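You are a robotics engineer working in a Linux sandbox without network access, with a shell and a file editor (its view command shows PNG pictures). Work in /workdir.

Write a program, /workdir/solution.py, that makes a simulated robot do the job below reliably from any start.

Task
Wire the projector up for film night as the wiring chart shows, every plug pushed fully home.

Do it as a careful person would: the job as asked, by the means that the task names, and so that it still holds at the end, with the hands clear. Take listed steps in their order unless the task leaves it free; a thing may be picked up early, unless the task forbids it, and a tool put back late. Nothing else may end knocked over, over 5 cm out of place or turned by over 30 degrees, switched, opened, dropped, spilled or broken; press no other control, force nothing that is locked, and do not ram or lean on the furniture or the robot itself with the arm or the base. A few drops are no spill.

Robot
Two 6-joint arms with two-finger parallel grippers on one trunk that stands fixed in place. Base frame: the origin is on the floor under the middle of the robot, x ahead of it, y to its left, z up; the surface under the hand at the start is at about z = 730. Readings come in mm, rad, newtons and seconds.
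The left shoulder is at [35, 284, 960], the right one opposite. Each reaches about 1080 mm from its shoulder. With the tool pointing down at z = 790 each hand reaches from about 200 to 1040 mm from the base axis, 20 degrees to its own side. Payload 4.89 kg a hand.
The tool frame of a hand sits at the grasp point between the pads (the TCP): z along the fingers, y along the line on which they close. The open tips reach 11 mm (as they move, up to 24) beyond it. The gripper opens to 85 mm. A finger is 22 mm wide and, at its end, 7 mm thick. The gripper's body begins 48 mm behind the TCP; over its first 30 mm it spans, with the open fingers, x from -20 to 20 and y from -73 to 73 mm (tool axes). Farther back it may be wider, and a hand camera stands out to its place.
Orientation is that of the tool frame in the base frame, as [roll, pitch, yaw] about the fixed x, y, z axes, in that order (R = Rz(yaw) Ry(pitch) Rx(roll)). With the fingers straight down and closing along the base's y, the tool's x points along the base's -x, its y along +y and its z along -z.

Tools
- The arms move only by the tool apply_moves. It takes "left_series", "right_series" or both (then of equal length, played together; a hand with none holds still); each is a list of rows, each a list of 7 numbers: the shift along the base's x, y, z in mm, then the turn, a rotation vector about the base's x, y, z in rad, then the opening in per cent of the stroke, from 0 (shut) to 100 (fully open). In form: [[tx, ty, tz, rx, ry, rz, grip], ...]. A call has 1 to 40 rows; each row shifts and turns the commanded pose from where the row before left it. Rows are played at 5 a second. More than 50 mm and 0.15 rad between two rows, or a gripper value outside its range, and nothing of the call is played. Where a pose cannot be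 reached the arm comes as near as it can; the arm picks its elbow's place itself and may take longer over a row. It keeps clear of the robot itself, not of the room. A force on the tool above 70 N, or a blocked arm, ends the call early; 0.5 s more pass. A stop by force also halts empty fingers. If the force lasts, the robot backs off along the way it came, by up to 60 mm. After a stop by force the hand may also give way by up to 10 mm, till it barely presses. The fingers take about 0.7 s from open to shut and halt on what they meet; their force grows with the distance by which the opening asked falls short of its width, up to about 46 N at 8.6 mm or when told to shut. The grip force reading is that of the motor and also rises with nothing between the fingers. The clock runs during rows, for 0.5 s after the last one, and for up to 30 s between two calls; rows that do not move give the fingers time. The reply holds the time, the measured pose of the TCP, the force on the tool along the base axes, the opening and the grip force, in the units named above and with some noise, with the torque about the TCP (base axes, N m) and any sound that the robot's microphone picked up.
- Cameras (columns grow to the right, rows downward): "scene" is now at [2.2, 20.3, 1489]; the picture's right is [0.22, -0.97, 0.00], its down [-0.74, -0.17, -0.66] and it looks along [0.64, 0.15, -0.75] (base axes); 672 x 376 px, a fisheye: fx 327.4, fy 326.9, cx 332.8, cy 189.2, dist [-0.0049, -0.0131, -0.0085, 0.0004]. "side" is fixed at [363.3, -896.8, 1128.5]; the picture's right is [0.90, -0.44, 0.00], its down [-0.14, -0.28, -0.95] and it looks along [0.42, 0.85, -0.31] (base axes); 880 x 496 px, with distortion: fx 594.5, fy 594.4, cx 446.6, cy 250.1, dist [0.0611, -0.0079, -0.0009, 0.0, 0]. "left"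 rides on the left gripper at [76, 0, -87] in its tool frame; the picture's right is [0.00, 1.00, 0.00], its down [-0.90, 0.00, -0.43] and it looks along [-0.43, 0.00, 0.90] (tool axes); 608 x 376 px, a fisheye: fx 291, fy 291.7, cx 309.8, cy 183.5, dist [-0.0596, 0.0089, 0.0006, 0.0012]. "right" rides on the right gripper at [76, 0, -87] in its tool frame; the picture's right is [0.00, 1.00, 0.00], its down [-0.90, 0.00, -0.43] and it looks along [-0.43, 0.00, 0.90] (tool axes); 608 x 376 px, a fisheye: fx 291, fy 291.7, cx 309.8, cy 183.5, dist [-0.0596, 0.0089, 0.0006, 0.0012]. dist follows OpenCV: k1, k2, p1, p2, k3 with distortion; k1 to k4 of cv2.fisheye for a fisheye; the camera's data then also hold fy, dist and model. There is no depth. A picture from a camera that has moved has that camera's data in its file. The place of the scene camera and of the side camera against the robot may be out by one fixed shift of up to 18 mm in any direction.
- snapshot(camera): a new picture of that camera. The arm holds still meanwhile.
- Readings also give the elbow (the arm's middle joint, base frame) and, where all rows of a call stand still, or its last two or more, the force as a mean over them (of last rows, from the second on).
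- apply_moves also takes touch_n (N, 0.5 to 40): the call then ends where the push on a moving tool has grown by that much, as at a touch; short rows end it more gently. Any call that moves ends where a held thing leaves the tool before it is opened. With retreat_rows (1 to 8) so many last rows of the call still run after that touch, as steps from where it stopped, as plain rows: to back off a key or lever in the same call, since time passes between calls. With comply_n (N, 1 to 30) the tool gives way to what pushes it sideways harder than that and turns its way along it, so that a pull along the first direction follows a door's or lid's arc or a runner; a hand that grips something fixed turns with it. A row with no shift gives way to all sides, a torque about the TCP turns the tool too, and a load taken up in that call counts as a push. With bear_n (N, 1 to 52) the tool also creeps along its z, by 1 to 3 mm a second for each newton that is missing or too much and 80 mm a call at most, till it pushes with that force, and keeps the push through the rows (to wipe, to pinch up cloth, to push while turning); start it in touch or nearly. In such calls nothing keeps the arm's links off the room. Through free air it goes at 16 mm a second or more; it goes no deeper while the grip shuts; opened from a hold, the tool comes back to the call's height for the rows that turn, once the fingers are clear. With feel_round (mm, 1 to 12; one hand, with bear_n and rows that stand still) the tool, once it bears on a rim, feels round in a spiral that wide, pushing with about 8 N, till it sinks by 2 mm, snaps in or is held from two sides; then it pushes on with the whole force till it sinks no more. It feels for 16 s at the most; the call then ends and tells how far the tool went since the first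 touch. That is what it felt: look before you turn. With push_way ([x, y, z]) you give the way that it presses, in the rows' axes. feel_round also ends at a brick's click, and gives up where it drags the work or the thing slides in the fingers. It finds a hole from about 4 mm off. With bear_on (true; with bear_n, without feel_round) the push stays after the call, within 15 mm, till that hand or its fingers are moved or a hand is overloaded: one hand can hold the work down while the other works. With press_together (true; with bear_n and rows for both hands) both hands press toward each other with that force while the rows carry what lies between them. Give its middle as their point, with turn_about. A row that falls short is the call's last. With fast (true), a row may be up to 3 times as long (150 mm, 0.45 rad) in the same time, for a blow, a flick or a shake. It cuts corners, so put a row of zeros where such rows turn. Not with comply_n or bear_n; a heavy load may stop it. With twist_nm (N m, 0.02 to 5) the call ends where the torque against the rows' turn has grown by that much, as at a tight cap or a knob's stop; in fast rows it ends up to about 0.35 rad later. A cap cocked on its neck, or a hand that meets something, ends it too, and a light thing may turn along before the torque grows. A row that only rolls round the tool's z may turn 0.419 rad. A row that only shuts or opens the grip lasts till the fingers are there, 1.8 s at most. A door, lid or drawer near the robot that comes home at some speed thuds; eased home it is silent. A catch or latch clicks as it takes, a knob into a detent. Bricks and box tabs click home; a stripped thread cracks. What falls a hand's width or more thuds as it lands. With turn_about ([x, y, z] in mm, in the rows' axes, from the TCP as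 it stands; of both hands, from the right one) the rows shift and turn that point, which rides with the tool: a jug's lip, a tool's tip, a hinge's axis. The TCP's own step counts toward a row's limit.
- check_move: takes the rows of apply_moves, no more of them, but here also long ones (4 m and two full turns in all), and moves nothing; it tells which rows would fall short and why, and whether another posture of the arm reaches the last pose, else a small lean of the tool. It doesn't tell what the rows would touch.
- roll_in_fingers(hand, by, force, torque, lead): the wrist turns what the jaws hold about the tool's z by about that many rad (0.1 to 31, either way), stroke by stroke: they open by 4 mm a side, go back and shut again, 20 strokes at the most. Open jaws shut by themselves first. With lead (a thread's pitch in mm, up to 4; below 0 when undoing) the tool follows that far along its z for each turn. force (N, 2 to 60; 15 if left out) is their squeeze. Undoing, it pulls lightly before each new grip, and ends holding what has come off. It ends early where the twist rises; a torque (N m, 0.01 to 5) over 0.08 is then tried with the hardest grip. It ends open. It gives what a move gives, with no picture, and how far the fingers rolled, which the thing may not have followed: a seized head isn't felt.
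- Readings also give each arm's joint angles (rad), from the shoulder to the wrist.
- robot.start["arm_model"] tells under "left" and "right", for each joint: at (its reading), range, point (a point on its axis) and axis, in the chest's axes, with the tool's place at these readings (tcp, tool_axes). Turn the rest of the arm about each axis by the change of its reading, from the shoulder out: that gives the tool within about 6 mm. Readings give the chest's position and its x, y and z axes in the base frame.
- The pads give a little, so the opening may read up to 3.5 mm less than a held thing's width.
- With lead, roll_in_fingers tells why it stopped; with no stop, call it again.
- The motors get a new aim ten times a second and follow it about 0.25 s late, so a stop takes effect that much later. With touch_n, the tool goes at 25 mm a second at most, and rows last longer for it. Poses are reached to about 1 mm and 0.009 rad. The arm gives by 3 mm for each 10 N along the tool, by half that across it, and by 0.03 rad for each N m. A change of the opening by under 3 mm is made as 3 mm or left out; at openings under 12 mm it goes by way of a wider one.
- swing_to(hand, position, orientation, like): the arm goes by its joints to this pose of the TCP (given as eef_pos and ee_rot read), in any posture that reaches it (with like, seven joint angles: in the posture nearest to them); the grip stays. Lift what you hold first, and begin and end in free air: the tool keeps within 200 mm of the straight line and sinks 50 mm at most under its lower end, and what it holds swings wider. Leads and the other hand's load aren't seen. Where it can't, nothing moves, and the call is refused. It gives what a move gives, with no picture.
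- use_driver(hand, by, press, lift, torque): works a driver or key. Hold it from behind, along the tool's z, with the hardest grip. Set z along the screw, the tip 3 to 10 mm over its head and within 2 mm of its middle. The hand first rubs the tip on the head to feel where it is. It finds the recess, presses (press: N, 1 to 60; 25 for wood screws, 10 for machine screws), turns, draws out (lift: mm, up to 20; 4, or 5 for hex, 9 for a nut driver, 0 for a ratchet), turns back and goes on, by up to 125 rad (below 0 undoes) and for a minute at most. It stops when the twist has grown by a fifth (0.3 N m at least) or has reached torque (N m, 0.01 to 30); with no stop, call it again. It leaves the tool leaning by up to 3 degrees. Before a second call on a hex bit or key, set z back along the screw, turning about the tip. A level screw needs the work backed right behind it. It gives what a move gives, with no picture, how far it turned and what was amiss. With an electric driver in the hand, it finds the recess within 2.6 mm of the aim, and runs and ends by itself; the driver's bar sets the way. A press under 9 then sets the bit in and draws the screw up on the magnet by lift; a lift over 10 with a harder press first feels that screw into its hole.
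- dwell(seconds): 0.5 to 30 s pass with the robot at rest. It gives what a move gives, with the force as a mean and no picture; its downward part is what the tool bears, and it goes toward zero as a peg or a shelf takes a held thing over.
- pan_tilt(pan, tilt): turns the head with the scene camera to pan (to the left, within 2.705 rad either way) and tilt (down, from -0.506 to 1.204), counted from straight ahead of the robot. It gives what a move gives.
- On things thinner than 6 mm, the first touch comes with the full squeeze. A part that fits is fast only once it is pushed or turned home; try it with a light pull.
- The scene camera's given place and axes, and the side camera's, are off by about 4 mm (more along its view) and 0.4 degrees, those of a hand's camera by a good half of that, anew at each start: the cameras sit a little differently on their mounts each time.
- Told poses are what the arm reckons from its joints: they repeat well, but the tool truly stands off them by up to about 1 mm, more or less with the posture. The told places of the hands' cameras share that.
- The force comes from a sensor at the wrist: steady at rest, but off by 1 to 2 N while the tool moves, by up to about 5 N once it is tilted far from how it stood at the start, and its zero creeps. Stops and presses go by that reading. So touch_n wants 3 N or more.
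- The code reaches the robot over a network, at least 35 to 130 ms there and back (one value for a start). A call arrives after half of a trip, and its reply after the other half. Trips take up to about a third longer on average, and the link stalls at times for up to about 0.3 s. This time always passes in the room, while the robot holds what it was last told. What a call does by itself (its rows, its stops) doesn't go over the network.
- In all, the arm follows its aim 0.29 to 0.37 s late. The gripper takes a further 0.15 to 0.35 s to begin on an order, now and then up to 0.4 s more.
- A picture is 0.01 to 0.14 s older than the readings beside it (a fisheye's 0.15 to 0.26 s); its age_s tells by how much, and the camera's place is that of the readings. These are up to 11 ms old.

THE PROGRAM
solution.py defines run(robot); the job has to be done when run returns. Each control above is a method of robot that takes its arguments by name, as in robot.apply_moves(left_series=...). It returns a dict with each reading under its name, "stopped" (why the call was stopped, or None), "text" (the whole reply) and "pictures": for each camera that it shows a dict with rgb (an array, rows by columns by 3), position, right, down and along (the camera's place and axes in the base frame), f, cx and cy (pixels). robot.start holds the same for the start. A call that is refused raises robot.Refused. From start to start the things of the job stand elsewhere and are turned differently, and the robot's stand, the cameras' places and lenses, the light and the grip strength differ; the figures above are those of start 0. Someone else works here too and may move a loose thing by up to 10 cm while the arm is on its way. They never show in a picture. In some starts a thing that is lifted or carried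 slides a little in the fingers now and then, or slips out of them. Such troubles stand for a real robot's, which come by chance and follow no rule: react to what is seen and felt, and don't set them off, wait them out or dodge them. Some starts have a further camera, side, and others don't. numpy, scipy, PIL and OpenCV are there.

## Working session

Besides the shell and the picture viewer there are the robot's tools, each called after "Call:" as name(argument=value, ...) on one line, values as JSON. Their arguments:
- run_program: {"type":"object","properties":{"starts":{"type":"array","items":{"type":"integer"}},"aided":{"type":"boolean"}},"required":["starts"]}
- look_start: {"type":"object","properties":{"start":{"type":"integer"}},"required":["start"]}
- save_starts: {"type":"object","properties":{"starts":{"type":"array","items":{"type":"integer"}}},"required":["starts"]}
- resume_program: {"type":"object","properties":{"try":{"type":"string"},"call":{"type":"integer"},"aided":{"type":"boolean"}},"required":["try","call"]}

Start 0 reads:
clock: 0.0
left_eef_pos: [632.4, 180.3, 1024.1]
left_ee_rot: [3.141, 0.0, 3.141]
left_contact_force: [0.0, 0.0, 0.0]
left_ft_torque: [0.0, 0.0, 0.0]
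left_grip_width: 85.3
left_grip_force: 0.0
left_joint angles: [0.178, 0.304, 0.0, 1.524, 1.827, 1.571, 0.18]
left_elbow: [183.9, 390.8, 1365.9]
right_eef_pos: [652.2, -396.4, 1105.7]
right_ee_rot: [-3.14, -0.002, 3.142]
right_contact_force: [0.0, 0.0, 0.0]
right_ft_torque: [0.0, 0.0, 0.0]
right_grip_width: 85.3
right_grip_force: 0.1
right_joint angles: [-0.187, 0.206, 0.0, 1.436, 1.641, 1.573, -0.187]
right_elbow: [147.0, -429.2, 1376.0]
chest position: [-0.1, 0.0, 960.1]
chest axes: [[1.0, 0.0, 0.0], [0.0, 1.0, 0.0], [0.0, 0.0, 1.0]]
head pan, tilt: [0.227, 0.855]
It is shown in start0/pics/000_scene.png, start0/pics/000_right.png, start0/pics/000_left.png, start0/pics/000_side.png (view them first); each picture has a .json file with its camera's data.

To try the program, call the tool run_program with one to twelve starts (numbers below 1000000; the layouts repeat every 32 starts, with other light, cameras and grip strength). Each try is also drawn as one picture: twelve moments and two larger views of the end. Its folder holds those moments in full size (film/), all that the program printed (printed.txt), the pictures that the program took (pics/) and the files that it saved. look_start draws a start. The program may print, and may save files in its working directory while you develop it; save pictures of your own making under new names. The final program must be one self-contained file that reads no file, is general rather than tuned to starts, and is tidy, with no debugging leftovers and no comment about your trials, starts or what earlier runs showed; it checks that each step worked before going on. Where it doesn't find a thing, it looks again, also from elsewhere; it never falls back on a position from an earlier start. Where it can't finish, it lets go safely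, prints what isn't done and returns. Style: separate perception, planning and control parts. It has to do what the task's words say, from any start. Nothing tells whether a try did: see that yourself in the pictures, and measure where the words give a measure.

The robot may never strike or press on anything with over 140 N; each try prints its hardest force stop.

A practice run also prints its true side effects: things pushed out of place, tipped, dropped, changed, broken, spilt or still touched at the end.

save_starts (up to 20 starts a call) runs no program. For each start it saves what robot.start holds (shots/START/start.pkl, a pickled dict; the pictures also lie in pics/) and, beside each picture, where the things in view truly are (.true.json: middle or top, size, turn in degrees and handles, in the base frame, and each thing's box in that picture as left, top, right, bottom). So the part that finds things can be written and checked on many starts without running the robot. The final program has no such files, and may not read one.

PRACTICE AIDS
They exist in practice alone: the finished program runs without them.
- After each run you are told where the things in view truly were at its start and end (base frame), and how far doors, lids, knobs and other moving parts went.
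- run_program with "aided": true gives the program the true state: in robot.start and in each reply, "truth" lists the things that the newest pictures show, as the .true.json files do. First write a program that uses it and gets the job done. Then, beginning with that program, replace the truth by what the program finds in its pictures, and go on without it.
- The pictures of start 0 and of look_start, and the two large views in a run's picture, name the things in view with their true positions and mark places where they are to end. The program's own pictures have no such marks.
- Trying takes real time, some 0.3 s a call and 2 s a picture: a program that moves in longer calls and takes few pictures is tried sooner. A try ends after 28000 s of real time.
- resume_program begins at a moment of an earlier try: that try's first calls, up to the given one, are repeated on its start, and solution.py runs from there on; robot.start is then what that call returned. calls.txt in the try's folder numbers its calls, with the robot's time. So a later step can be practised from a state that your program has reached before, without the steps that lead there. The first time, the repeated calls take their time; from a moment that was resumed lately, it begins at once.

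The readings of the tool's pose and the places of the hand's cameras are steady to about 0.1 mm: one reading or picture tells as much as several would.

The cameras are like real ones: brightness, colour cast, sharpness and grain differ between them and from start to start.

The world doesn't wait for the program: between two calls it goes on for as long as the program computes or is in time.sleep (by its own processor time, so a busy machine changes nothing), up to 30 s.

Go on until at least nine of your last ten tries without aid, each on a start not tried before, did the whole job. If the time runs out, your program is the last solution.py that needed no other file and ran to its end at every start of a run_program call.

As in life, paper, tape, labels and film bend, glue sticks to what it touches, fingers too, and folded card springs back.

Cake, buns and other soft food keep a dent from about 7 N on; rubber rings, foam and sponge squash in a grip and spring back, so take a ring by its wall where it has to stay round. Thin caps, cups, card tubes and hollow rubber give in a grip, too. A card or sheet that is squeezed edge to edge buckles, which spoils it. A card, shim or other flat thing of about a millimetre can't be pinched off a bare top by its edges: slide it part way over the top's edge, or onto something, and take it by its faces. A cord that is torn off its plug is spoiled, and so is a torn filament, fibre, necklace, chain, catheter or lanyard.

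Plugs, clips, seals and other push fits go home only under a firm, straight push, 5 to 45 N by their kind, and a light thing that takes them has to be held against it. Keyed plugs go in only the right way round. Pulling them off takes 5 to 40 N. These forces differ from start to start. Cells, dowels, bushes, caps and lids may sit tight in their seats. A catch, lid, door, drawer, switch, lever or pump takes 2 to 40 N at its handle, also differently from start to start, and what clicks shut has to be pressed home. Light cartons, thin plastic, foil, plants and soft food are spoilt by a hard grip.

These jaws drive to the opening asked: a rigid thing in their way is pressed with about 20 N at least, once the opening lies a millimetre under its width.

```bash
cd /workdir; ls -laR . | head -60; nproc; free -g; python3 -c "import numpy, scipy, cv2, PIL; print(numpy.__version__, scipy.__version__, cv2.__version__, PIL.__version__)"; python3 --version
```

```text
.:
total 16
drwxr-xr-x  4 agent agent 4096 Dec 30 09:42 .
drwxr-xr-x 22 root  root  4096 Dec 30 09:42 ..
drwxr-xr-x  2 agent agent 4096 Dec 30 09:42 pics
drwxr-xr-x  3 agent agent 4096 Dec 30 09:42 start0

./pics:
total 8
drwxr-xr-x 2 agent agent 4096 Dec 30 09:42 .
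drwxr-xr-x 4 agent agent 4096 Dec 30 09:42 ..

./start0:
total 12
drwxr-xr-x 3 agent agent 4096 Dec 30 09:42 .
drwxr-xr-x 4 agent agent 4096 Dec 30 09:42 ..
drwxr-xr-x 2 agent agent 4096 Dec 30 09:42 pics

./start0/pics:
total 1720
drwxr-xr-x 2 agent agent   4096 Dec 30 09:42 .
drwxr-xr-x 3 agent agent   4096 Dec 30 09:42 ..
-rw-r--r-- 1 agent agent    269 Jan  1  1970 000_left.json
-rw-r--r-- 1 agent agent 347230 Jan  1  1970 000_left.png
-rw-r--r-- 1 agent agent    271 Jan  1  1970 000_right.json
-rw-r--r-- 1 agent agent 327041 Jan  1  1970 000_right.png
-rw-r--r-- 1 agent agent    270 Jan  1  1970 000_scene.json
-rw-r--r-- 1 agent agent 432485 Jan  1  1970 000_scene.png
-rw-r--r-- 1 agent agent    273 Jan  1  1970 000_side.json
-rw-r--r-- 1 agent agent 623305 Jan  1  1970 000_side.png
2
               total        used        free      shared  buff/cache   available
Mem:               3           0           3           0           0           3
Swap:              0           0           0
2.3.5 1.16.1 4.12.0 12.3.0
Python 3.13.15
```

View /workdir/start0/pics/000_scene.png

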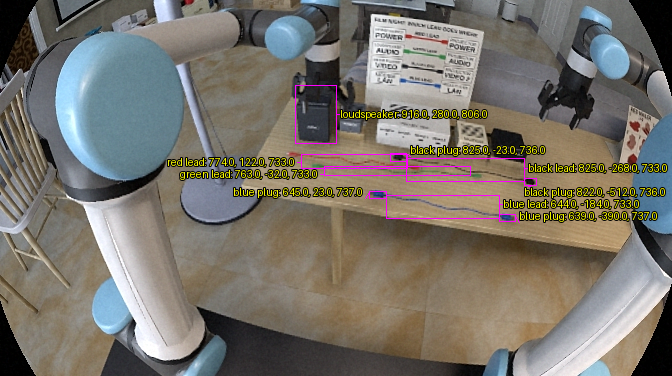

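View /workdir/start0/pics/000_right.png

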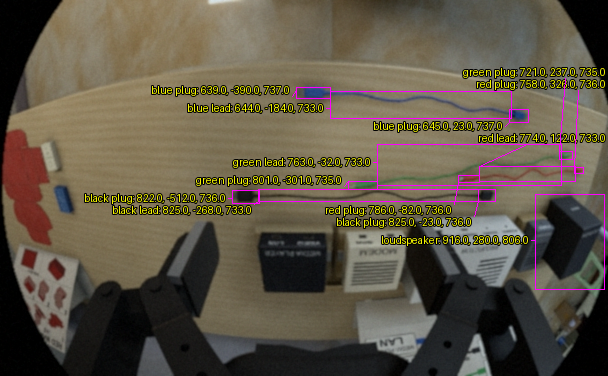

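View /workdir/start0/pics/000_left.png

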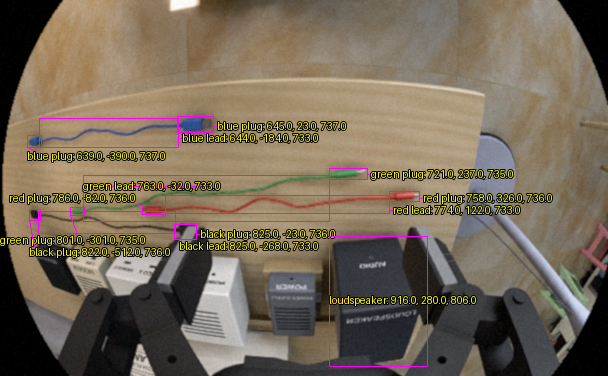

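View /workdir/start0/pics/000_side.png

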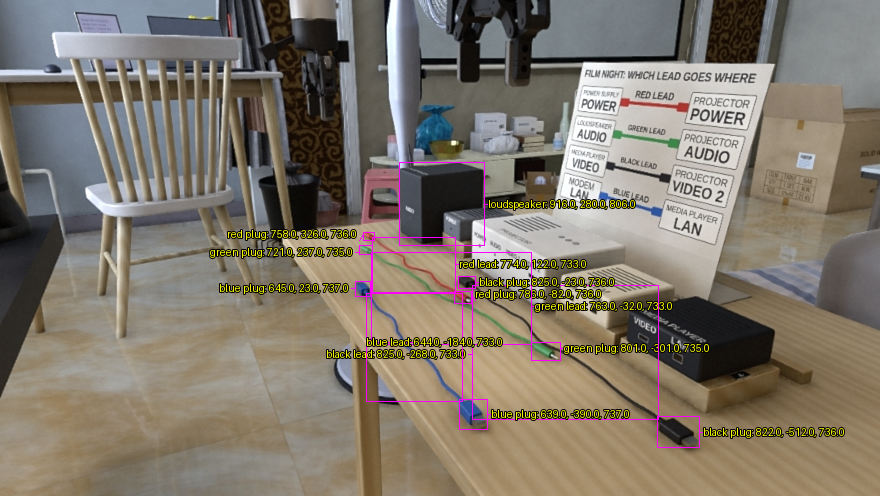

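Call:
save_starts(starts=[0,1,2,3,4,5,6,7,8,9,10,11,12,13,14,15])

```text
shots/0: start.pkl, pics/000_scene.true.json, pics/000_right.true.json, pics/000_left.true.json, pics/000_side.true.json
shots/1: start.pkl, pics/000_scene.true.json, pics/000_right.true.json, pics/000_left.true.json, pics/000_side.true.json
shots/2: start.pkl, pics/000_scene.true.json, pics/000_right.true.json, pics/000_left.true.json, pics/000_side.true.json
shots/3: start.pkl, pics/000_scene.true.json, pics/000_right.true.json, pics/000_left.true.json, pics/000_side.true.json
shots/4: start.pkl, pics/000_scene.true.json, pics/000_right.true.json, pics/000_left.true.json, pics/000_side.true.json
shots/5: start.pkl, pics/000_scene.true.json, pics/000_right.true.json, pics/000_left.true.json, pics/000_side.true.json
shots/6: start.pkl, pics/000_scene.true.json, pics/000_right.true.json, pics/000_left.true.json, pics/000_side.true.json
shots/7: start.pkl, pics/000_scene.true.json, pics/000_right.true.json, pics/000_left.true.json, pics/000_side.true.json
shots/8: start.pkl, pics/000_scene.true.json, pics/000_right.true.json, pics/000_left.true.json, pics/000_side.true.json
shots/9: start.pkl, pics/000_scene.true.json, pics/000_right.true.json, pics/000_left.true.json, pics/000_side.true.json
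shots/10: start.pkl, pics/000_scene.true.json, pics/000_right.true.json, pics/000_left.true.json, pics/000_side.true.json
shots/11: start.pkl, pics/000_scene.true.json, pics/000_right.true.json, pics/000_left.true.json, pics/000_side.true.json
shots/12: start.pkl, pics/000_scene.true.json, pics/000_right.true.json, pics/000_left.true.json, pics/000_side.true.json
shots/13: start.pkl, pics/000_scene.true.json, pics/000_right.true.json, pics/000_left.true.json, pics/000_side.true.json
shots/14: start.pkl, pics/000_scene.true.json, pics/000_right.true.json, pics/000_left.true.json, pics/000_side.true.json
shots/15: start.pkl, pics/000_scene.true.json, pics/000_right.true.json, pics/000_left.true.json, pics/000_side.true.json
```

```bash
cd /workdir; cat start0/pics/*.json
```

```text
{"position": [556.2, 179.9, 1111.1], "right": [-0.0026, 1.0, -0.0005], "down": [0.9029, 0.0025, 0.4297], "along": [0.4297, 0.0007, -0.9029], "f": 291.0, "cx": 309.8, "cy": 183.5, "fy": 291.7, "dist": [-0.0596, 0.0089, 0.0006, 0.0012], "model": "fisheye", "age_s": 0.18}{"position": [577.1, -395.6, 1193.3], "right": [-0.002, 1.0, -0.0025], "down": [0.9037, 0.0029, 0.4282], "along": [0.4282, -0.0014, -0.9037], "f": 291.0, "cx": 309.8, "cy": 183.5, "fy": 291.7, "dist": [-0.0596, 0.0089, 0.0006, 0.0012], "model": "fisheye", "age_s": 0.206}{"position": [2.2, 20.3, 1489.0], "right": [0.2244, -0.9745, 0.0], "down": [-0.7355, -0.1694, -0.656], "along": [0.6392, 0.1472, -0.7548], "f": 327.4, "cx": 332.8, "cy": 189.2, "fy": 326.9, "dist": [-0.0049, -0.0131, -0.0085, 0.0004], "model": "fisheye", "age_s": 0.176}{"position": [363.3, -896.8, 1128.5], "right": [0.8986, -0.4387, 0.0], "down": [-0.1372, -0.2811, -0.9498], "along": [0.4167, 0.8535, -0.3128], "f": 594.5, "cx": 446.6, "cy": 250.1, "fy": 594.4, "dist":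 [0.0611, -0.0079, -0.0009, 0.0, 0], "model": "radial", "age_s": 0.051}
```

```bash
cd /workdir; ls shots shots/0 shots/0/pics; cat shots/0/pics/000_side.true.json; echo; python3 -c "
import pickle
s=pickle.load(open('shots/0/start.pkl','rb'))
for k,v in s.items():
    if k=='pictures':
        for c,p in v.items(): print(c,{a:(b.shape if a=='rgb' else b) for a,b in p.items()})
    else: print(k,':',v)
"
```

```text
shots:
0
1
10
11
12
13
14
15
2
3
4
5
6
7
8
9

shots/0:
pics
start.pkl

shots/0/pics:
000_left.json
000_left.png
000_left.true.json
000_right.json
000_right.png
000_right.true.json
000_scene.json
000_scene.png
000_scene.true.json
000_side.json
000_side.png
000_side.true.json
{"time_s": 0.0, "things": [{"name": "red lead", "centre": [774.0, 122.0, 733.0], "corners": [[759.0, 304.0, 736.0], [759.0, 304.0, 736.0], [785.0, -59.0, 736.0], [785.0, -59.0, 736.0]], "top_z": 736.0, "box": [372, 237, 455, 292]}, {"name": "red plug", "centre": [758.0, 326.0, 736.0], "size": [12.0, 12.0, 50.0], "yaw": 4.0, "tilt": 90, "foot_top_z": [730.0, 742.0], "box": [363, 232, 374, 240]}, {"name": "red plug", "centre": [786.0, -82.0, 736.0], "size": [12.0, 12.0, 50.0], "yaw": -176.0, "tilt": 90, "foot_top_z": [730.0, 742.0], "box": [454, 291, 471, 303]}, {"name": "green lead", "centre": [763.0, -32.0, 733.0], "corners": [[725.0, 212.0, 735.0], [725.0, 212.0, 735.0], [797.0, -277.0, 735.0], [797.0, -277.0, 735.0]], "top_z": 736.0, "box": [371, 252, 531, 344]}, {"name": "green plug", "centre": [721.0, 237.0, 735.0], "size": [11.0, 11.0, 54.0], "yaw": 8.0, "tilt": 90, "foot_top_z": [730.0, 741.0], "box": [359, 245, 372, 254]}, {"name": "green plug", "centre": [801.0, -301.0, 735.0], "size": [11.0, 11.0, 54.0], "yaw": -172.0, "tilt": 90, "foot_top_z": [730.0, 741.0], "box": [531, 342,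 560, 360]}, {"name": "black lead", "centre": [825.0, -268.0, 733.0], "corners": [[825.0, -46.0, 736.0], [825.0, -46.0, 736.0], [822.0, -490.0, 736.0], [822.0, -490.0, 736.0]], "top_z": 736.0, "box": [472, 285, 658, 419]}, {"name": "black plug", "centre": [825.0, -23.0, 736.0], "size": [21.0, 12.0, 49.0], "yaw": 0.0, "tilt": 90, "foot_top_z": [730.0, 742.0], "box": [458, 276, 475, 288]}, {"name": "black plug", "centre": [822.0, -512.0, 736.0], "size": [21.0, 12.0, 49.0], "yaw": 180.0, "tilt": 90, "foot_top_z": [730.0, 742.0], "box": [657, 416, 699, 447]}, {"name": "blue lead", "centre": [644.0, -184.0, 733.0], "corners": [[645.0, -2.0, 737.0], [645.0, -2.0, 737.0], [639.0, -366.0, 737.0], [639.0, -366.0, 737.0]], "top_z": 737.0, "box": [366, 293, 462, 401]}, {"name": "blue plug", "centre": [645.0, 23.0, 737.0], "size": [16.0, 14.0, 53.0], "yaw": -1.0, "tilt": 90, "foot_top_z": [730.0, 744.0], "box": [355, 281, 370, 296]}, {"name": "blue plug", "centre": [639.0, -390.0, 737.0], "size": [16.0, 14.0, 53.0], "yaw": 179.0, "tilt": 90, "foot_top_z": [730.0, 744.0], "box": [459, 399, 487, 429]}, {"name": "loudspeaker", "centre": [916.0, 280.0, 806.0], "size": [110.0, 159.0, 153.0], "yaw": -86.0, "tilt": 0, "foot_top_z": [730.0, 883.0], "box": [399, 162, 484, 245]}]}
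stopped : None
text : clock: 0.0
left_eef_pos: [632.4, 180.3, 1024.1]
left_ee_rot: [3.141, 0.0, 3.141]
left_contact_force: [0.0, 0.0, 0.0]
left_ft_torque: [0.0, 0.0, 0.0]
left_grip_width: 85.3
left_grip_force: 0.0
left_joint angles: [0.178, 0.304, 0.0, 1.524, 1.827, 1.571, 0.18]
left_elbow: [183.9, 390.8, 1365.9]
right_eef_pos: [652.2, -396.4, 1105.7]
right_ee_rot: [-3.14, -0.002, 3.142]
right_contact_force: [0.0, 0.0, 0.0]
right_ft_torque: [0.0, 0.0, 0.0]
right_grip_width: 85.3
right_grip_force: 0.1
right_joint angles: [-0.187, 0.206, 0.0, 1.436, 1.641, 1.573, -0.187]
right_elbow: [147.0, -429.2, 1376.0]
chest position: [-0.1, 0.0, 960.1]
chest axes: [[1.0, 0.0, 0.0], [0.0, 1.0, 0.0], [0.0, 0.0, 1.0]]
head pan, tilt: [0.227, 0.855]
clock : 0.0
left_eef_pos : [632.4, 180.3, 1024.1]
left_ee_rot : [3.141, 0.0, 3.141]
left_contact_force : [0.0, 0.0, 0.0]
left_ft_torque : [0.0, 0.0, 0.0]
left_grip_width : 85.3
left_grip_force : 0.0
left_joint angles : [0.178, 0.304, 0.0, 1.524, 1.827, 1.571, 0.18]
left_elbow : [183.9, 390.8, 1365.9]
right_eef_pos : [652.2, -396.4, 1105.7]
right_ee_rot : [-3.14, -0.002, 3.142]
right_contact_force : [0.0, 0.0, 0.0]
right_ft_torque : [0.0, 0.0, 0.0]
right_grip_width : 85.3
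right_grip_force : 0.1
right_joint angles : [-0.187, 0.206, 0.0, 1.436, 1.641, 1.573, -0.187]
right_elbow : [147.0, -429.2, 1376.0]
chest position : [-0.1, 0.0, 960.1]
chest axes : [[1.0, 0.0, 0.0], [0.0, 1.0, 0.0], [0.0, 0.0, 1.0]]
head pan, tilt : [0.227, 0.855]
scene {'position': array([   2.2,   20.3, 1489. ]), 'right': array([ 0.2244, -0.9745,  0.    ]), 'down': array([-0.7355, -0.1694, -0.656 ]), 'along': array([ 0.6392,  0.1472, -0.7548]), 'f': 327.4, 'cx': 332.8, 'cy': 189.2, 'fy': 326.9, 'dist': array([-0.0049, -0.0131, -0.0085,  0.0004]), 'model': 'fisheye', 'age_s': 0.176, 'rgb': (376, 672, 3)}
right {'position': array([ 577.1, -395.6, 1193.3]), 'right': array([-0.002 ,  1.    , -0.0025]), 'down': array([0.9037, 0.0029, 0.4282]), 'along': array([ 0.4282, -0.0014, -0.9037]), 'f': 291.0, 'cx': 309.8, 'cy': 183.5, 'fy': 291.7, 'dist': array([-0.0596,  0.0089,  0.0006,  0.0012]), 'model': 'fisheye', 'age_s': 0.206, 'rgb': (376, 608, 3)}
left {'position': array([ 556.2,  179.9, 1111.1]), 'right': array([-2.6e-03,  1.0e+00, -5.0e-04]), 'down': array([0.9029, 0.0025, 0.4297]), 'along': array([ 4.297e-01,  7.000e-04, -9.029e-01]), 'f': 291.0, 'cx': 309.8, 'cy': 183.5, 'fy': 291.7, 'dist': array([-0.0596,  0.0089,  0.0006,  0.0012]), 'model': 'fisheye', 'age_s': 0.18, 'rgb': (376, 608, 3)}
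side {'position': array([ 363.3, -896.8, 1128.5]), 'right': array([ 0.8986, -0.4387,  0.    ]), 'down': array([-0.1372, -0.2811, -0.9498]), 'along': array([ 0.4167,  0.8535, -0.3128]), 'f': 594.5, 'cx': 446.6, 'cy': 250.1, 'fy': 594.4, 'dist': array([ 0.0611, -0.0079, -0.0009,  0.    ,  0.    ]), 'model': 'radial', 'age_s': 0.051, 'rgb': (496, 880, 3)}
arm_model : {'left': {'at': [0.17872, 0.30316, 0.0, 1.5242, 1.82736, 1.57062, 0.17925], 'range': [[-2.96706, 2.96706], [-1.65806, 1.95477], [0.0, 0.0], [0.03491, 2.86234], [-1.15192, 4.76475], [-2.96706, 2.96706], [-3.05433, 3.05433]], 'point': [[60.0, 420.0, 0.0], [35.5, 284.2, 0.0], [35.5, 284.2, 0.0], [183.6, 390.5, 405.6], [556.8, 323.1, 306.1], [534.2, 198.2, 306.1], [632.6, 180.4, 206.1]], 'axis': [[0.0, 0.0, -1.0], [0.1778, 0.9841, 0.0], [0.0, 0.0, 0.0], [0.1778, 0.9841, 0.0], [-0.1778, -0.9841, 0.0], [0.9841, -0.1778, -0.0001], [0.0001, 0.0002, 1.0]], 'slides': [False, False, False, False, False, False, False], 'tcp': [632.6, 180.3, 64.1], 'tool_axes': [[-1.0, -0.0006, 0.0001], [-0.0006, 1.0, -0.0002], [-0.0001, -0.0002, -1.0]]}, 'right': {'at': [-0.18675, 0.20577, 0.0, 1.43676, 1.64131, 1.57324, -0.18658], 'range': [[-2.96706, 2.96706], [-1.65806, 1.95477], [0.0, 0.0], [0.03491, 2.86234], [-1.15192, 4.76475], [-2.96706, 2.96706], [-3.05433, 3.05433]], 'point': [[60.0, -420.0, 0.0], [85.6, -284.4, 0.0], [85.6, -284.4, 0.0], [146.7, -429.3, 416.0], [530.9, -501.8, 387.9], [554.4, -377.1, 387.9], [652.5, -395.8, 287.8]], 'axis': [[0.0, 0.0, 1.0], [0.1857, 0.9826, 0.0], [0.0, 0.0, 0.0], [0.1857, 0.9826, 0.0], [-0.1857, -0.9826, 0.0], [-0.9826, 0.1857, 0.0013], [-0.0017, -0.0021, -1.0]], 'slides': [False, False, False, False, False, False, False], 'tcp': [652.3, -396.1, 145.7], 'tool_axes': [[-1.0, 0.0002, 0.0017], [0.0002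, 1.0, -0.0021], [-0.0017, -0.0021, -1.0]]}}
```

Call:
save_starts(starts=[16,17,18,19,20,21,22,23,24,25,26,27,28,29,30,31])

```text
shots/16: start.pkl, pics/000_scene.true.json, pics/000_right.true.json, pics/000_left.true.json, pics/000_side.true.json
shots/17: start.pkl, pics/000_scene.true.json, pics/000_right.true.json, pics/000_left.true.json, pics/000_side.true.json
shots/18: start.pkl, pics/000_scene.true.json, pics/000_right.true.json, pics/000_left.true.json, pics/000_side.true.json
shots/19: start.pkl, pics/000_scene.true.json, pics/000_right.true.json, pics/000_left.true.json, pics/000_side.true.json
shots/20: start.pkl, pics/000_scene.true.json, pics/000_right.true.json, pics/000_left.true.json, pics/000_side.true.json
shots/21: start.pkl, pics/000_scene.true.json, pics/000_right.true.json, pics/000_left.true.json, pics/000_side.true.json
shots/22: start.pkl, pics/000_scene.true.json, pics/000_right.true.json, pics/000_left.true.json, pics/000_side.true.json
shots/23: start.pkl, pics/000_scene.true.json, pics/000_right.true.json, pics/000_left.true.json, pics/000_side.true.json
shots/24: start.pkl, pics/000_scene.true.json, pics/000_right.true.json, pics/000_left.true.json, pics/000_side.true.json
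shots/25: start.pkl, pics/000_scene.true.json, pics/000_right.true.json, pics/000_left.true.json, pics/000_side.true.json
shots/26: start.pkl, pics/000_scene.true.json, pics/000_right.true.json, pics/000_left.true.json, pics/000_side.true.json
shots/27: start.pkl, pics/000_scene.true.json, pics/000_right.true.json, pics/000_left.true.json, pics/000_side.true.json
shots/28: start.pkl, pics/000_scene.true.json, pics/000_right.true.json, pics/000_left.true.json, pics/000_side.true.json
shots/29: start.pkl, pics/000_scene.true.json, pics/000_right.true.json, pics/000_left.true.json, pics/000_side.true.json
shots/30: start.pkl, pics/000_scene.true.json, pics/000_right.true.json, pics/000_left.true.json, pics/000_side.true.json
shots/31: start.pkl, pics/000_scene.true.json, pics/000_right.true.json, pics/000_left.true.json, pics/000_side.true.json
```

```bash
cd /workdir; mkdir -p dev view; cat > dev/mont.py <<'E'
import sys, cv2, numpy as np
def mont(files, out, cols=2, scale=1.0, crop=None, labels=None):
    ims=[]
    for i,f in enumerate(files):
        im=cv2.imread(f) if isinstance(f,str) else f
        if im is None: im=np.zeros((100,100,3),np.uint8)
        if crop: im=im[crop[1]:crop[3],crop[0]:crop[2]]
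        if scale!=1: im=cv2.resize(im,None,fx=scale,fy=scale,interpolation=cv2.INTER_CUBIC if scale>1 else cv2.INTER_AREA)
        im=im.copy()
        if labels: cv2.putText(im,str(labels[i]),(5,18),0,0.6,(0,255,255),2)
        ims.append(im)
    h=max(i.shape[0] for i in ims); w=max(i.shape[1] for i in ims)
    rows=(len(ims)+cols-1)//cols
    M=np.zeros((rows*h,cols*w,3),np.uint8)
    for k,im in enumerate(ims):
        if im.ndim==2: im=cv2.cvtColor(im,cv2.COLOR_GRAY2BGR)
        M[(k//cols)*h:(k//cols)*h+im.shape[0],(k%cols)*w:(k%cols)*w+im.shape[1]]=im
    cv2.imwrite(out,M)
E
python3 -c "
import sys; sys.path.insert(0,'dev')
from mont import mont
mont([f'shots/{i}/pics/000_side.png' for i in range(6)],'view/a.png',2,labels=range(6))
mont([f'shots/{i}/pics/000_scene.png' for i in range(12)],'view/b.png',3,labels=range(12))
"
```

```text
(no output)
```

View /workdir/view/a.png

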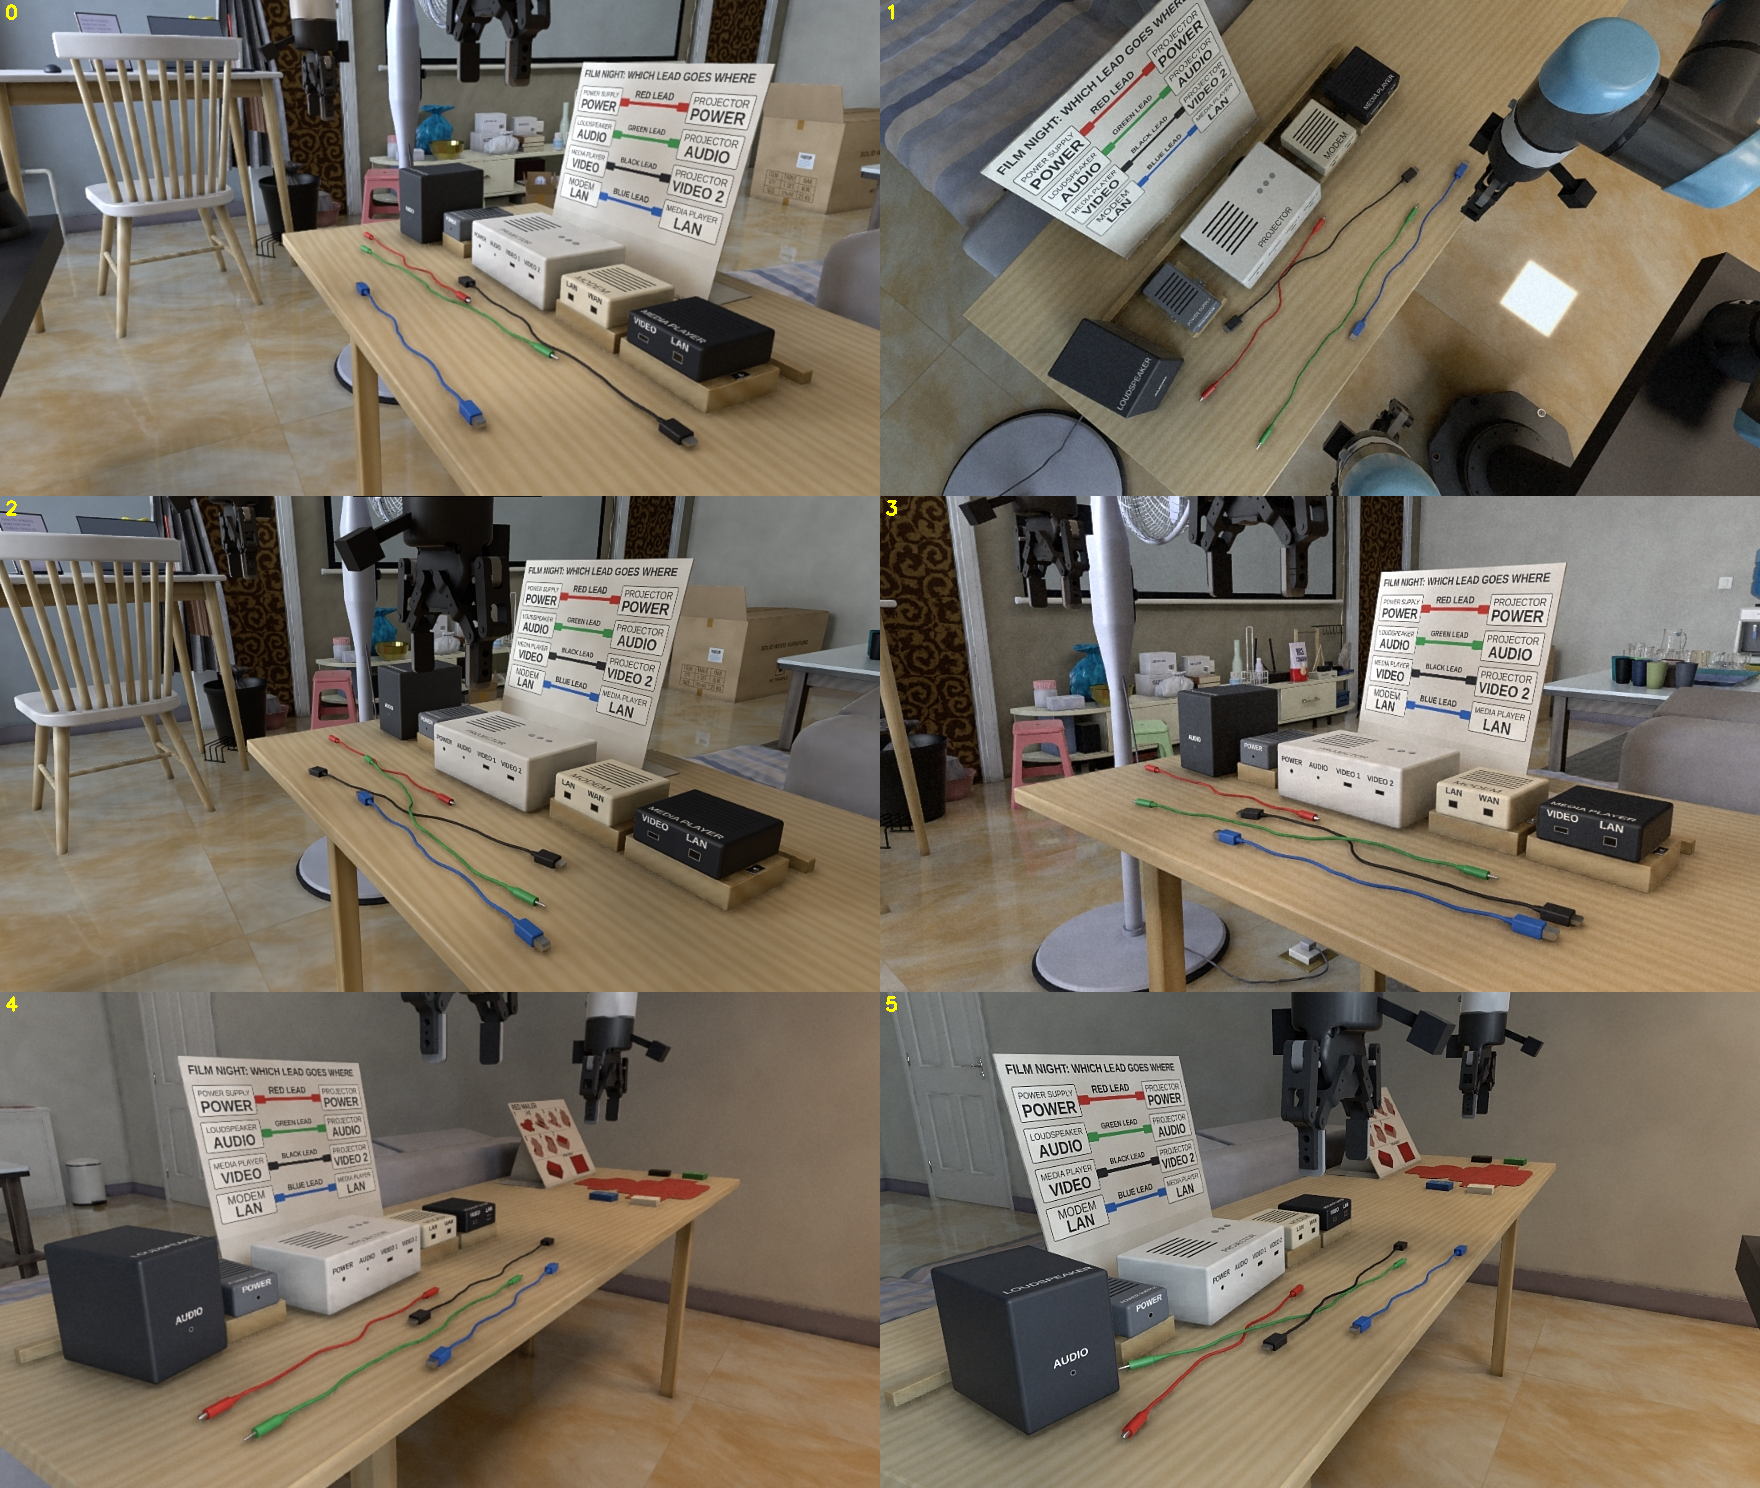

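View /workdir/view/b.png

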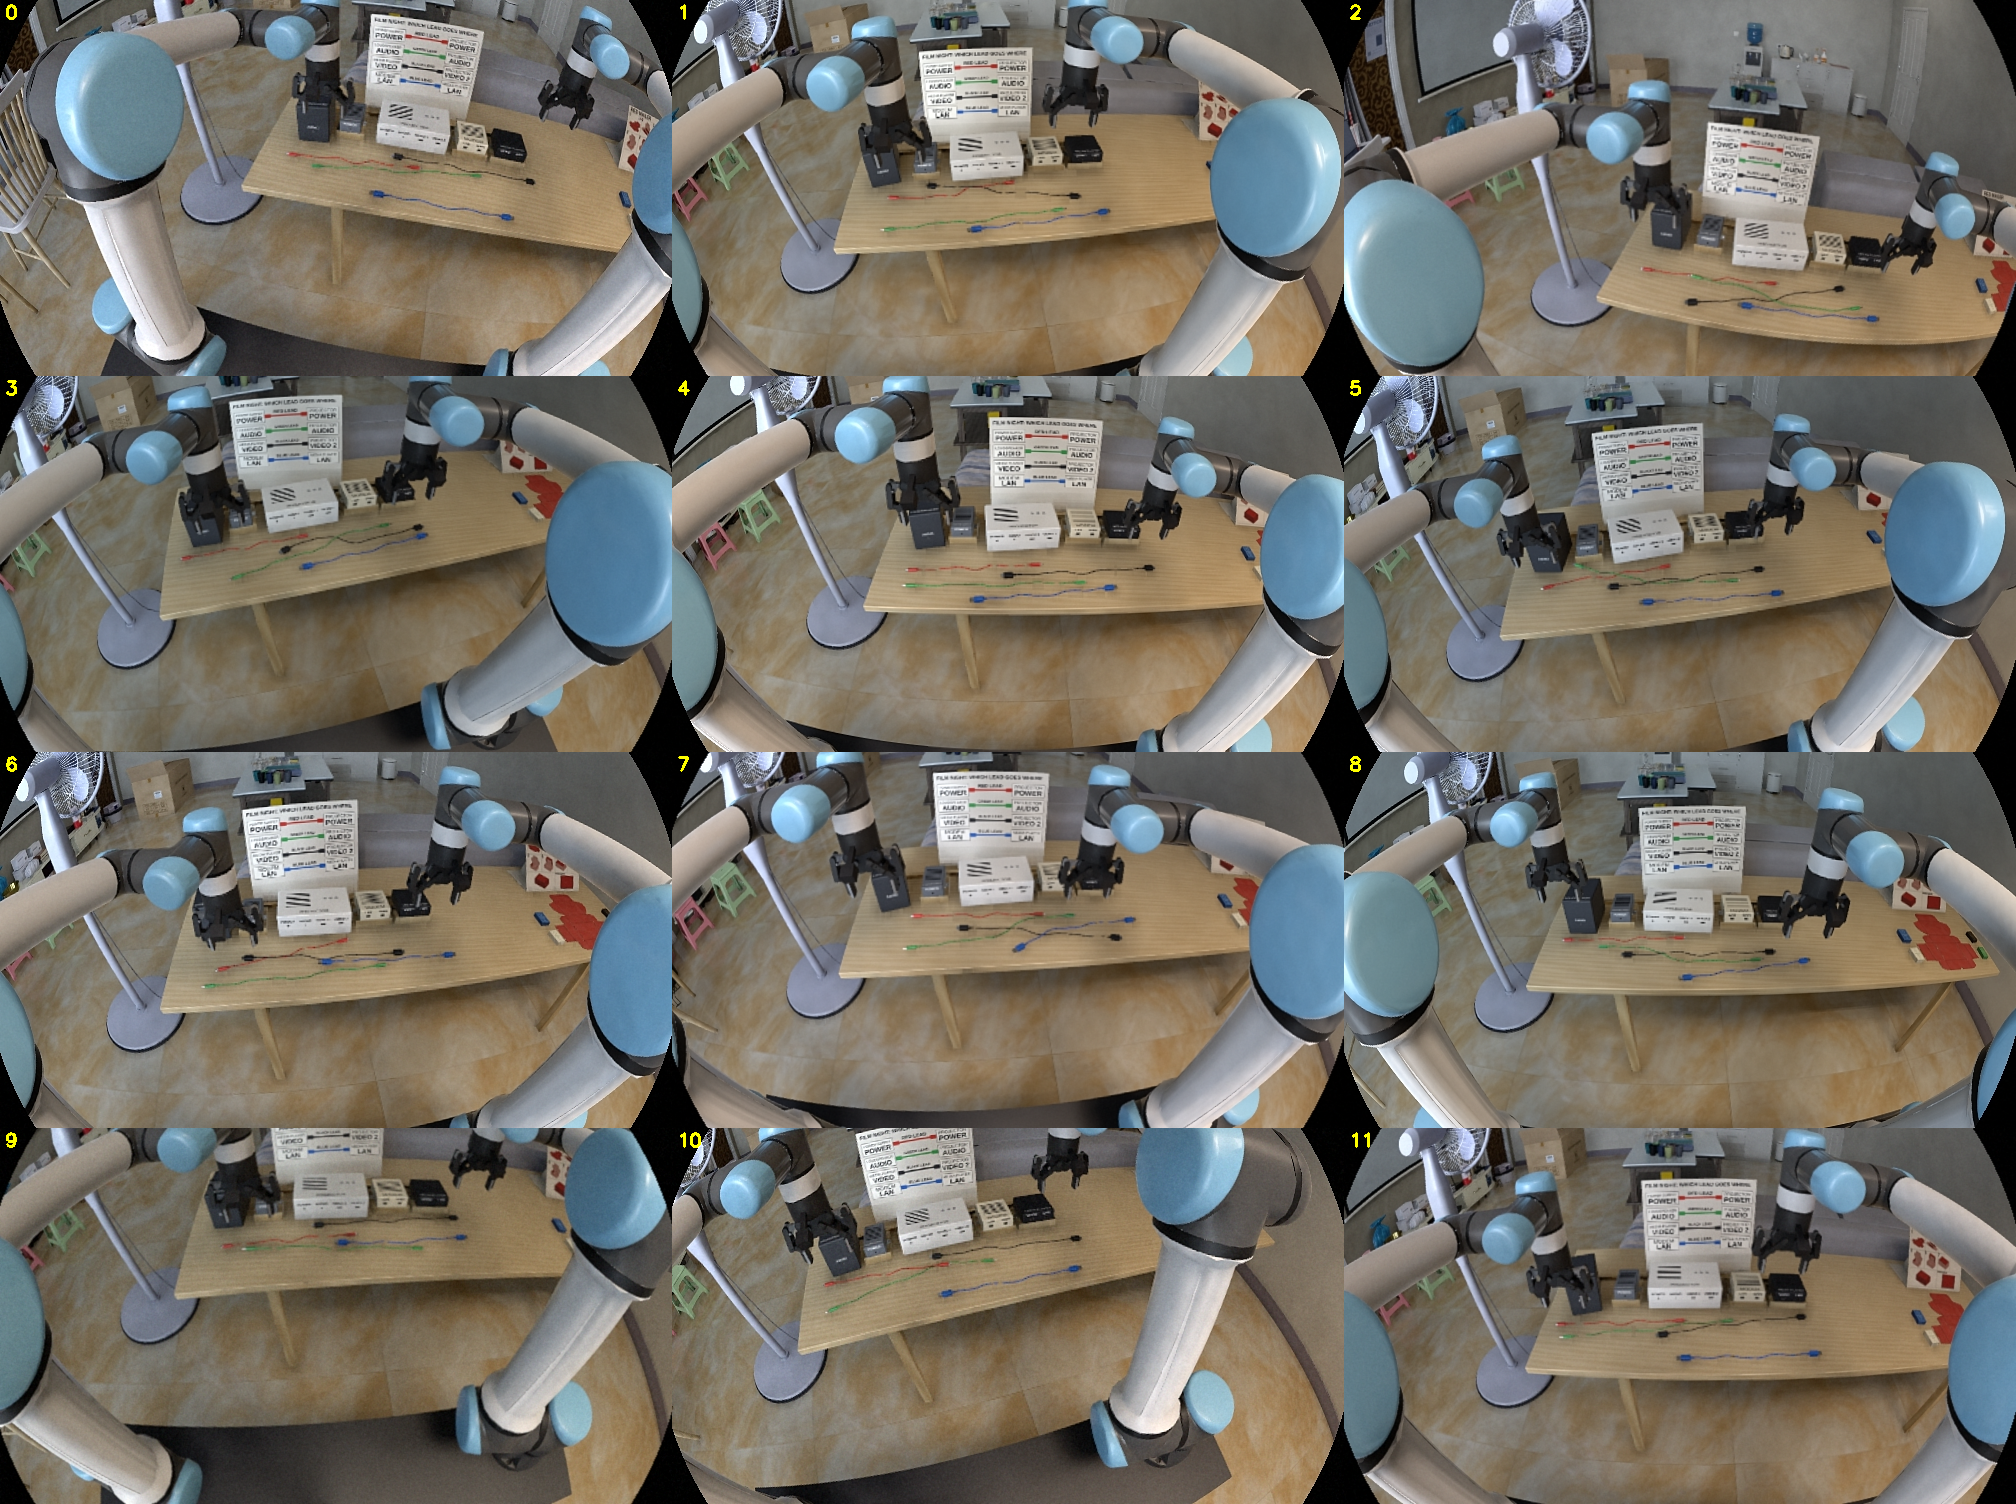

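```bash
cd /workdir; python3 -c "
import sys; sys.path.insert(0,'dev')
from mont import mont
mont([f'shots/{i}/pics/000_scene.png' for i in range(12,32)],'view/b.png',4,labels=range(12,32),crop=(120,0,560,280))
"
cat > dev/truth.py <<'E'
import json,glob
def truth(s):
    out={}
    for f in glob.glob(f'/workdir/shots/{s}/pics/*.true.json'):
        for t in json.load(open(f))['things']:
            out[(t['name'],tuple(t['centre']))]=t
    return list(out.values())
E
python3 -c "
import sys; sys.path.insert(0,'dev')
from truth import truth
names=set()
for s in range(32):
    T=truth(s)
    names|={t['name'] for t in T}
    l=[t for t in T if t['name']=='loudspeaker']
    print(s,'spk',[(t['centre'],t['yaw'],t['size']) for t in l],' '.join(t['name'][:3]+str([int(c) for c in t['centre']]).replace(' ','')+str(int(t['yaw']))+('' if t['tilt']==90 else 't%d'%t['tilt']) for t in sorted(T,key=lambda t:(t['name'],-t['centre'][1])) if 'plug' in t['name']))
print(names)
"
```

```text
0 spk [([916.0, 280.0, 806.0], -86.0, [110.0, 159.0, 153.0])] bla[825,-23,736]0 bla[822,-512,736]180 blu[645,23,737]-1 blu[639,-390,737]179 gre[721,237,735]8 gre[801,-301,735]-172 red[758,326,736]4 red[786,-82,736]-176
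1 spk [] bla[844,135,736]-10 bla[744,-343,736]169 blu[634,-8,737]4 blu[660,-420,737]-176 gre[656,267,735]3 gre[688,-276,735]-177 red[797,269,736]-7 red[832,-134,736]-178
2 spk [] bla[648,156,736]17 bla[788,-311,736]-164 blu[669,-5,737]0 blu[667,-418,737]180 gre[756,170,735]-5 gre[709,-364,735]-168 red[747,331,736]4 red[779,-78,736]-176
3 spk [] bla[760,-77,736]22 bla[757,-548,736]-174 blu[671,-130,737]6 blu[711,-541,737]-174 gre[682,92,735]12 gre[796,-436,735]-178 red[811,265,736]0 red[810,-144,736]180
4 spk [] bla[724,-6,736]4 bla[758,-494,736]-176 blu[623,84,737]6 blu[667,-327,737]-174 gre[677,307,735]2 gre[693,-237,735]-178 red[746,312,736]4 red[772,-96,736]-176
5 spk [([927.0, 294.0, 806.0], -100.0, [110.0, 159.0, 153.0])] bla[743,70,736]-3 bla[741,-419,736]-180 blu[660,-30,737]-5 blu[624,-441,737]175 gre[866,196,735]-30 gre[706,-319,735]173 red[775,300,736]14 red[810,-107,736]-175
6 spk [] bla[773,165,736]-4 bla[737,-322,736]178 blu[725,-84,737]-3 blu[701,-496,737]177 gre[665,288,735]2 gre[689,-255,735]-178 red[734,251,736]13 red[816,-151,736]-168
7 spk [] bla[748,50,736]-5 bla[671,-433,736]171 blu[652,-119,737]33 blu[748,-512,737]-176 gre[677,217,735]6 gre[783,-305,735]-179 red[819,210,736]-3 red[795,-198,736]177
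8 spk [] bla[790,166,736]0 bla[804,-322,736]-178 blu[686,-31,737]10 blu[756,-438,737]-170 gre[830,262,735]1 gre[766,-269,735]-174 red[865,400,736]2 red[877,-9,736]-178
9 spk [] bla[833,-18,736]3 bla[855,-507,736]-177 blu[741,-88,737]-5 blu[749,-501,737]-176 gre[746,211,735]-5 gre[702,-331,735]175 red[771,290,736]1 red[777,-119,736]-179
10 spk [] bla[835,-46,736]-6 bla[787,-533,736]174 blu[660,-49,737]-2 blu[647,-462,737]178 gre[713,322,735]12 gre[761,-210,735]166 red[835,343,736]-6 red[787,-64,736]171
11 spk [([918.0, 359.0, 806.0], -75.0, [110.0, 159.0, 153.0])] bla[746,67,736]15 bla[836,-414,736]-173 blu[648,-4,737]2 blu[664,-417,737]-178 gre[727,387,735]9 gre[813,-150,735]-173 red[785,423,736]4 red[811,14,736]-176
12 spk [] bla[750,129,740]31t93 bla[717,-329,736]176t89 blu[677,-41,737]12 blu[766,-444,737]-171 gre[728,291,735]5 gre[771,-249,735]-176 red[746,380,736]8 red[805,-26,736]-173
13 spk [([940.0, 366.0, 806.0], -80.0, [110.0, 159.0, 153.0])] bla[740,143,736]25 bla[823,-333,736]-171 blu[654,61,737]6 blu[699,-350,737]-174 gre[677,291,735]-157 gre[761,-231,735]26 red[809,433,736]0 red[807,23,736]180
14 spk [([911.0, 342.0, 806.0], -98.0, [110.0, 159.0, 153.0])] bla[752,119,736]13 bla[844,-362,736]-169 blu[644,122,737]-2 blu[632,-291,737]178 gre[703,356,735]8 gre[781,-182,735]-172 red[747,317,736]7 red[815,-88,736]-172
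15 spk [([919.0, 272.0, 806.0], -72.0, [110.0, 159.0, 153.0])] bla[716,50,736]16 bla[848,-422,736]-166 blu[647,-16,737]2 blu[663,-429,737]-178 gre[705,279,735]11 gre[829,-248,735]-154 red[771,258,736]6 red[818,-149,736]-173
16 spk [] bla[862,26,737]-26t87 bla[709,-435,736]166 blu[638,76,737]10 blu[711,-331,737]-170 gre[770,256,735]6 gre[820,-282,735]180 red[804,318,736]5 red[838,-90,736]-175
17 spk [] bla[733,116,736]1 bla[743,-373,736]-179 blu[646,-50,737]-2 blu[629,-463,737]178 gre[849,153,735]-7 gre[786,-386,735]173 red[813,223,736]5 red[847,-185,736]-176
18 spk [([909.0, 256.0, 806.0], -82.0, [110.0, 159.0, 153.0])] bla[841,61,736]-11 bla[751,-420,736]169 blu[670,-111,737]-1 blu[662,-524,737]179 gre[672,170,735]-5 gre[629,-372,735]175 red[756,275,736]7 red[786,-133,736]179
19 spk [([935.0, 355.0, 806.0], -64.0, [110.0, 159.0, 153.0])] bla[842,52,736]0 bla[839,-437,736]180 blu[624,174,737]13 blu[715,-228,737]-167 gre[739,279,735]7 gre[803,-261,735]-173 red[792,280,736]7 red[796,-124,740]166t92
20 spk [([929.0, 341.0, 806.0], -99.0, [110.0, 159.0, 153.0])] bla[767,32,736]4 bla[804,-455,736]-176 blu[656,-32,737]-2 blu[644,-445,737]178 gre[705,445,735]0 gre[700,-99,735]180 red[728,368,736]11 red[808,-34,736]-169
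21 spk [([934.0, 193.0, 806.0], -76.0, [110.0, 159.0, 153.0])] bla[656,21,736]14 bla[775,-446,736]-160 blu[667,-215,737]14 blu[791,-608,737]-162 gre[757,97,735]-7 gre[680,-441,735]171 red[799,192,736]2 red[815,-218,736]-178
22 spk [] bla[780,58,738]-8t91 bla[828,-426,736]-169 blu[738,-23,737]-9t89 blu[711,-435,737]178 gre[717,232,735]3 gre[733,-311,735]-179 red[762,216,736]7 red[812,-190,736]-173
23 spk [] bla[875,239,736]1 bla[885,-250,736]-179 blu[713,58,737]-2 blu[701,-355,737]178 gre[822,258,735]-5 gre[777,-284,735]175 red[766,299,736]-5 red[728,-109,736]175
24 spk [([919.0, 279.0, 806.0], -88.0, [110.0, 159.0, 153.0])] bla[736,110,736]13 bla[842,-367,736]-167 blu[623,135,737]2 blu[689,-269,737]-179 gre[734,354,735]-12 gre[619,-176,735]165 red[786,305,736]2 red[802,-105,736]-178
25 spk [([953.0, 352.0, 806.0], -91.0, [110.0, 159.0, 153.0])] bla[778,199,736]1 bla[787,-290,736]-179 blu[676,145,737]-1 blu[670,-268,737]179 gre[804,295,735]7 gre[872,-244,735]-173 red[847,377,736]4 red[874,-32,736]-176
26 spk [([929.0, 242.0, 806.0], -98.0, [110.0, 159.0, 153.0])] bla[764,126,736]13 bla[772,-360,736]-178 blu[640,-119,737]7 blu[687,-529,737]-173 gre[686,153,735]2 gre[701,-391,735]-178 red[719,256,736]7 red[791,-145,736]178
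27 spk [([919.0, 288.0, 806.0], -78.0, [110.0, 159.0, 153.0])] bla[640,25,736]57 bla[846,-395,736]-168 blu[631,-28,737]2 blu[644,-441,737]-178 gre[678,166,735]1 gre[689,-378,735]-179 red[753,317,736]4 red[724,-90,736]173
28 spk [] bla[777,28,736]-2 bla[743,-459,736]177 blu[650,-33,737]-2 blu[698,-443,737]-174 gre[709,382,736]-4 gre[843,-98,736]-122t86 red[676,179,736]19 red[811,-206,736]-166
29 spk [([910.0, 304.0, 806.0], -86.0, [110.0, 159.0, 153.0])] bla[744,149,736]-2 bla[697,-335,736]169t89 blu[720,-13,737]18 blu[713,-418,737]178 gre[658,231,735]2 gre[674,-313,735]-178 red[769,258,736]10 red[840,-145,736]-170
30 spk [] bla[896,267,736]-2 bla[881,-222,736]178 blu[775,12,737]-7 blu[725,-398,737]173 gre[809,366,735]3 gre[837,-177,735]-177 red[863,375,736]2 red[874,-34,736]-178
31 spk [] bla[774,9,736]3 bla[803,-479,736]-177 blu[651,137,737]10 blu[723,-270,737]-170 gre[676,407,735]5 gre[722,-135,735]-175 red[819,307,736]1 red[825,-103,736]-179
{'red plug', 'projector', 'blue plug', 'red lead', 'green lead', 'blue lead', 'loudspeaker', 'green plug', 'black plug', 'black lead'}
```

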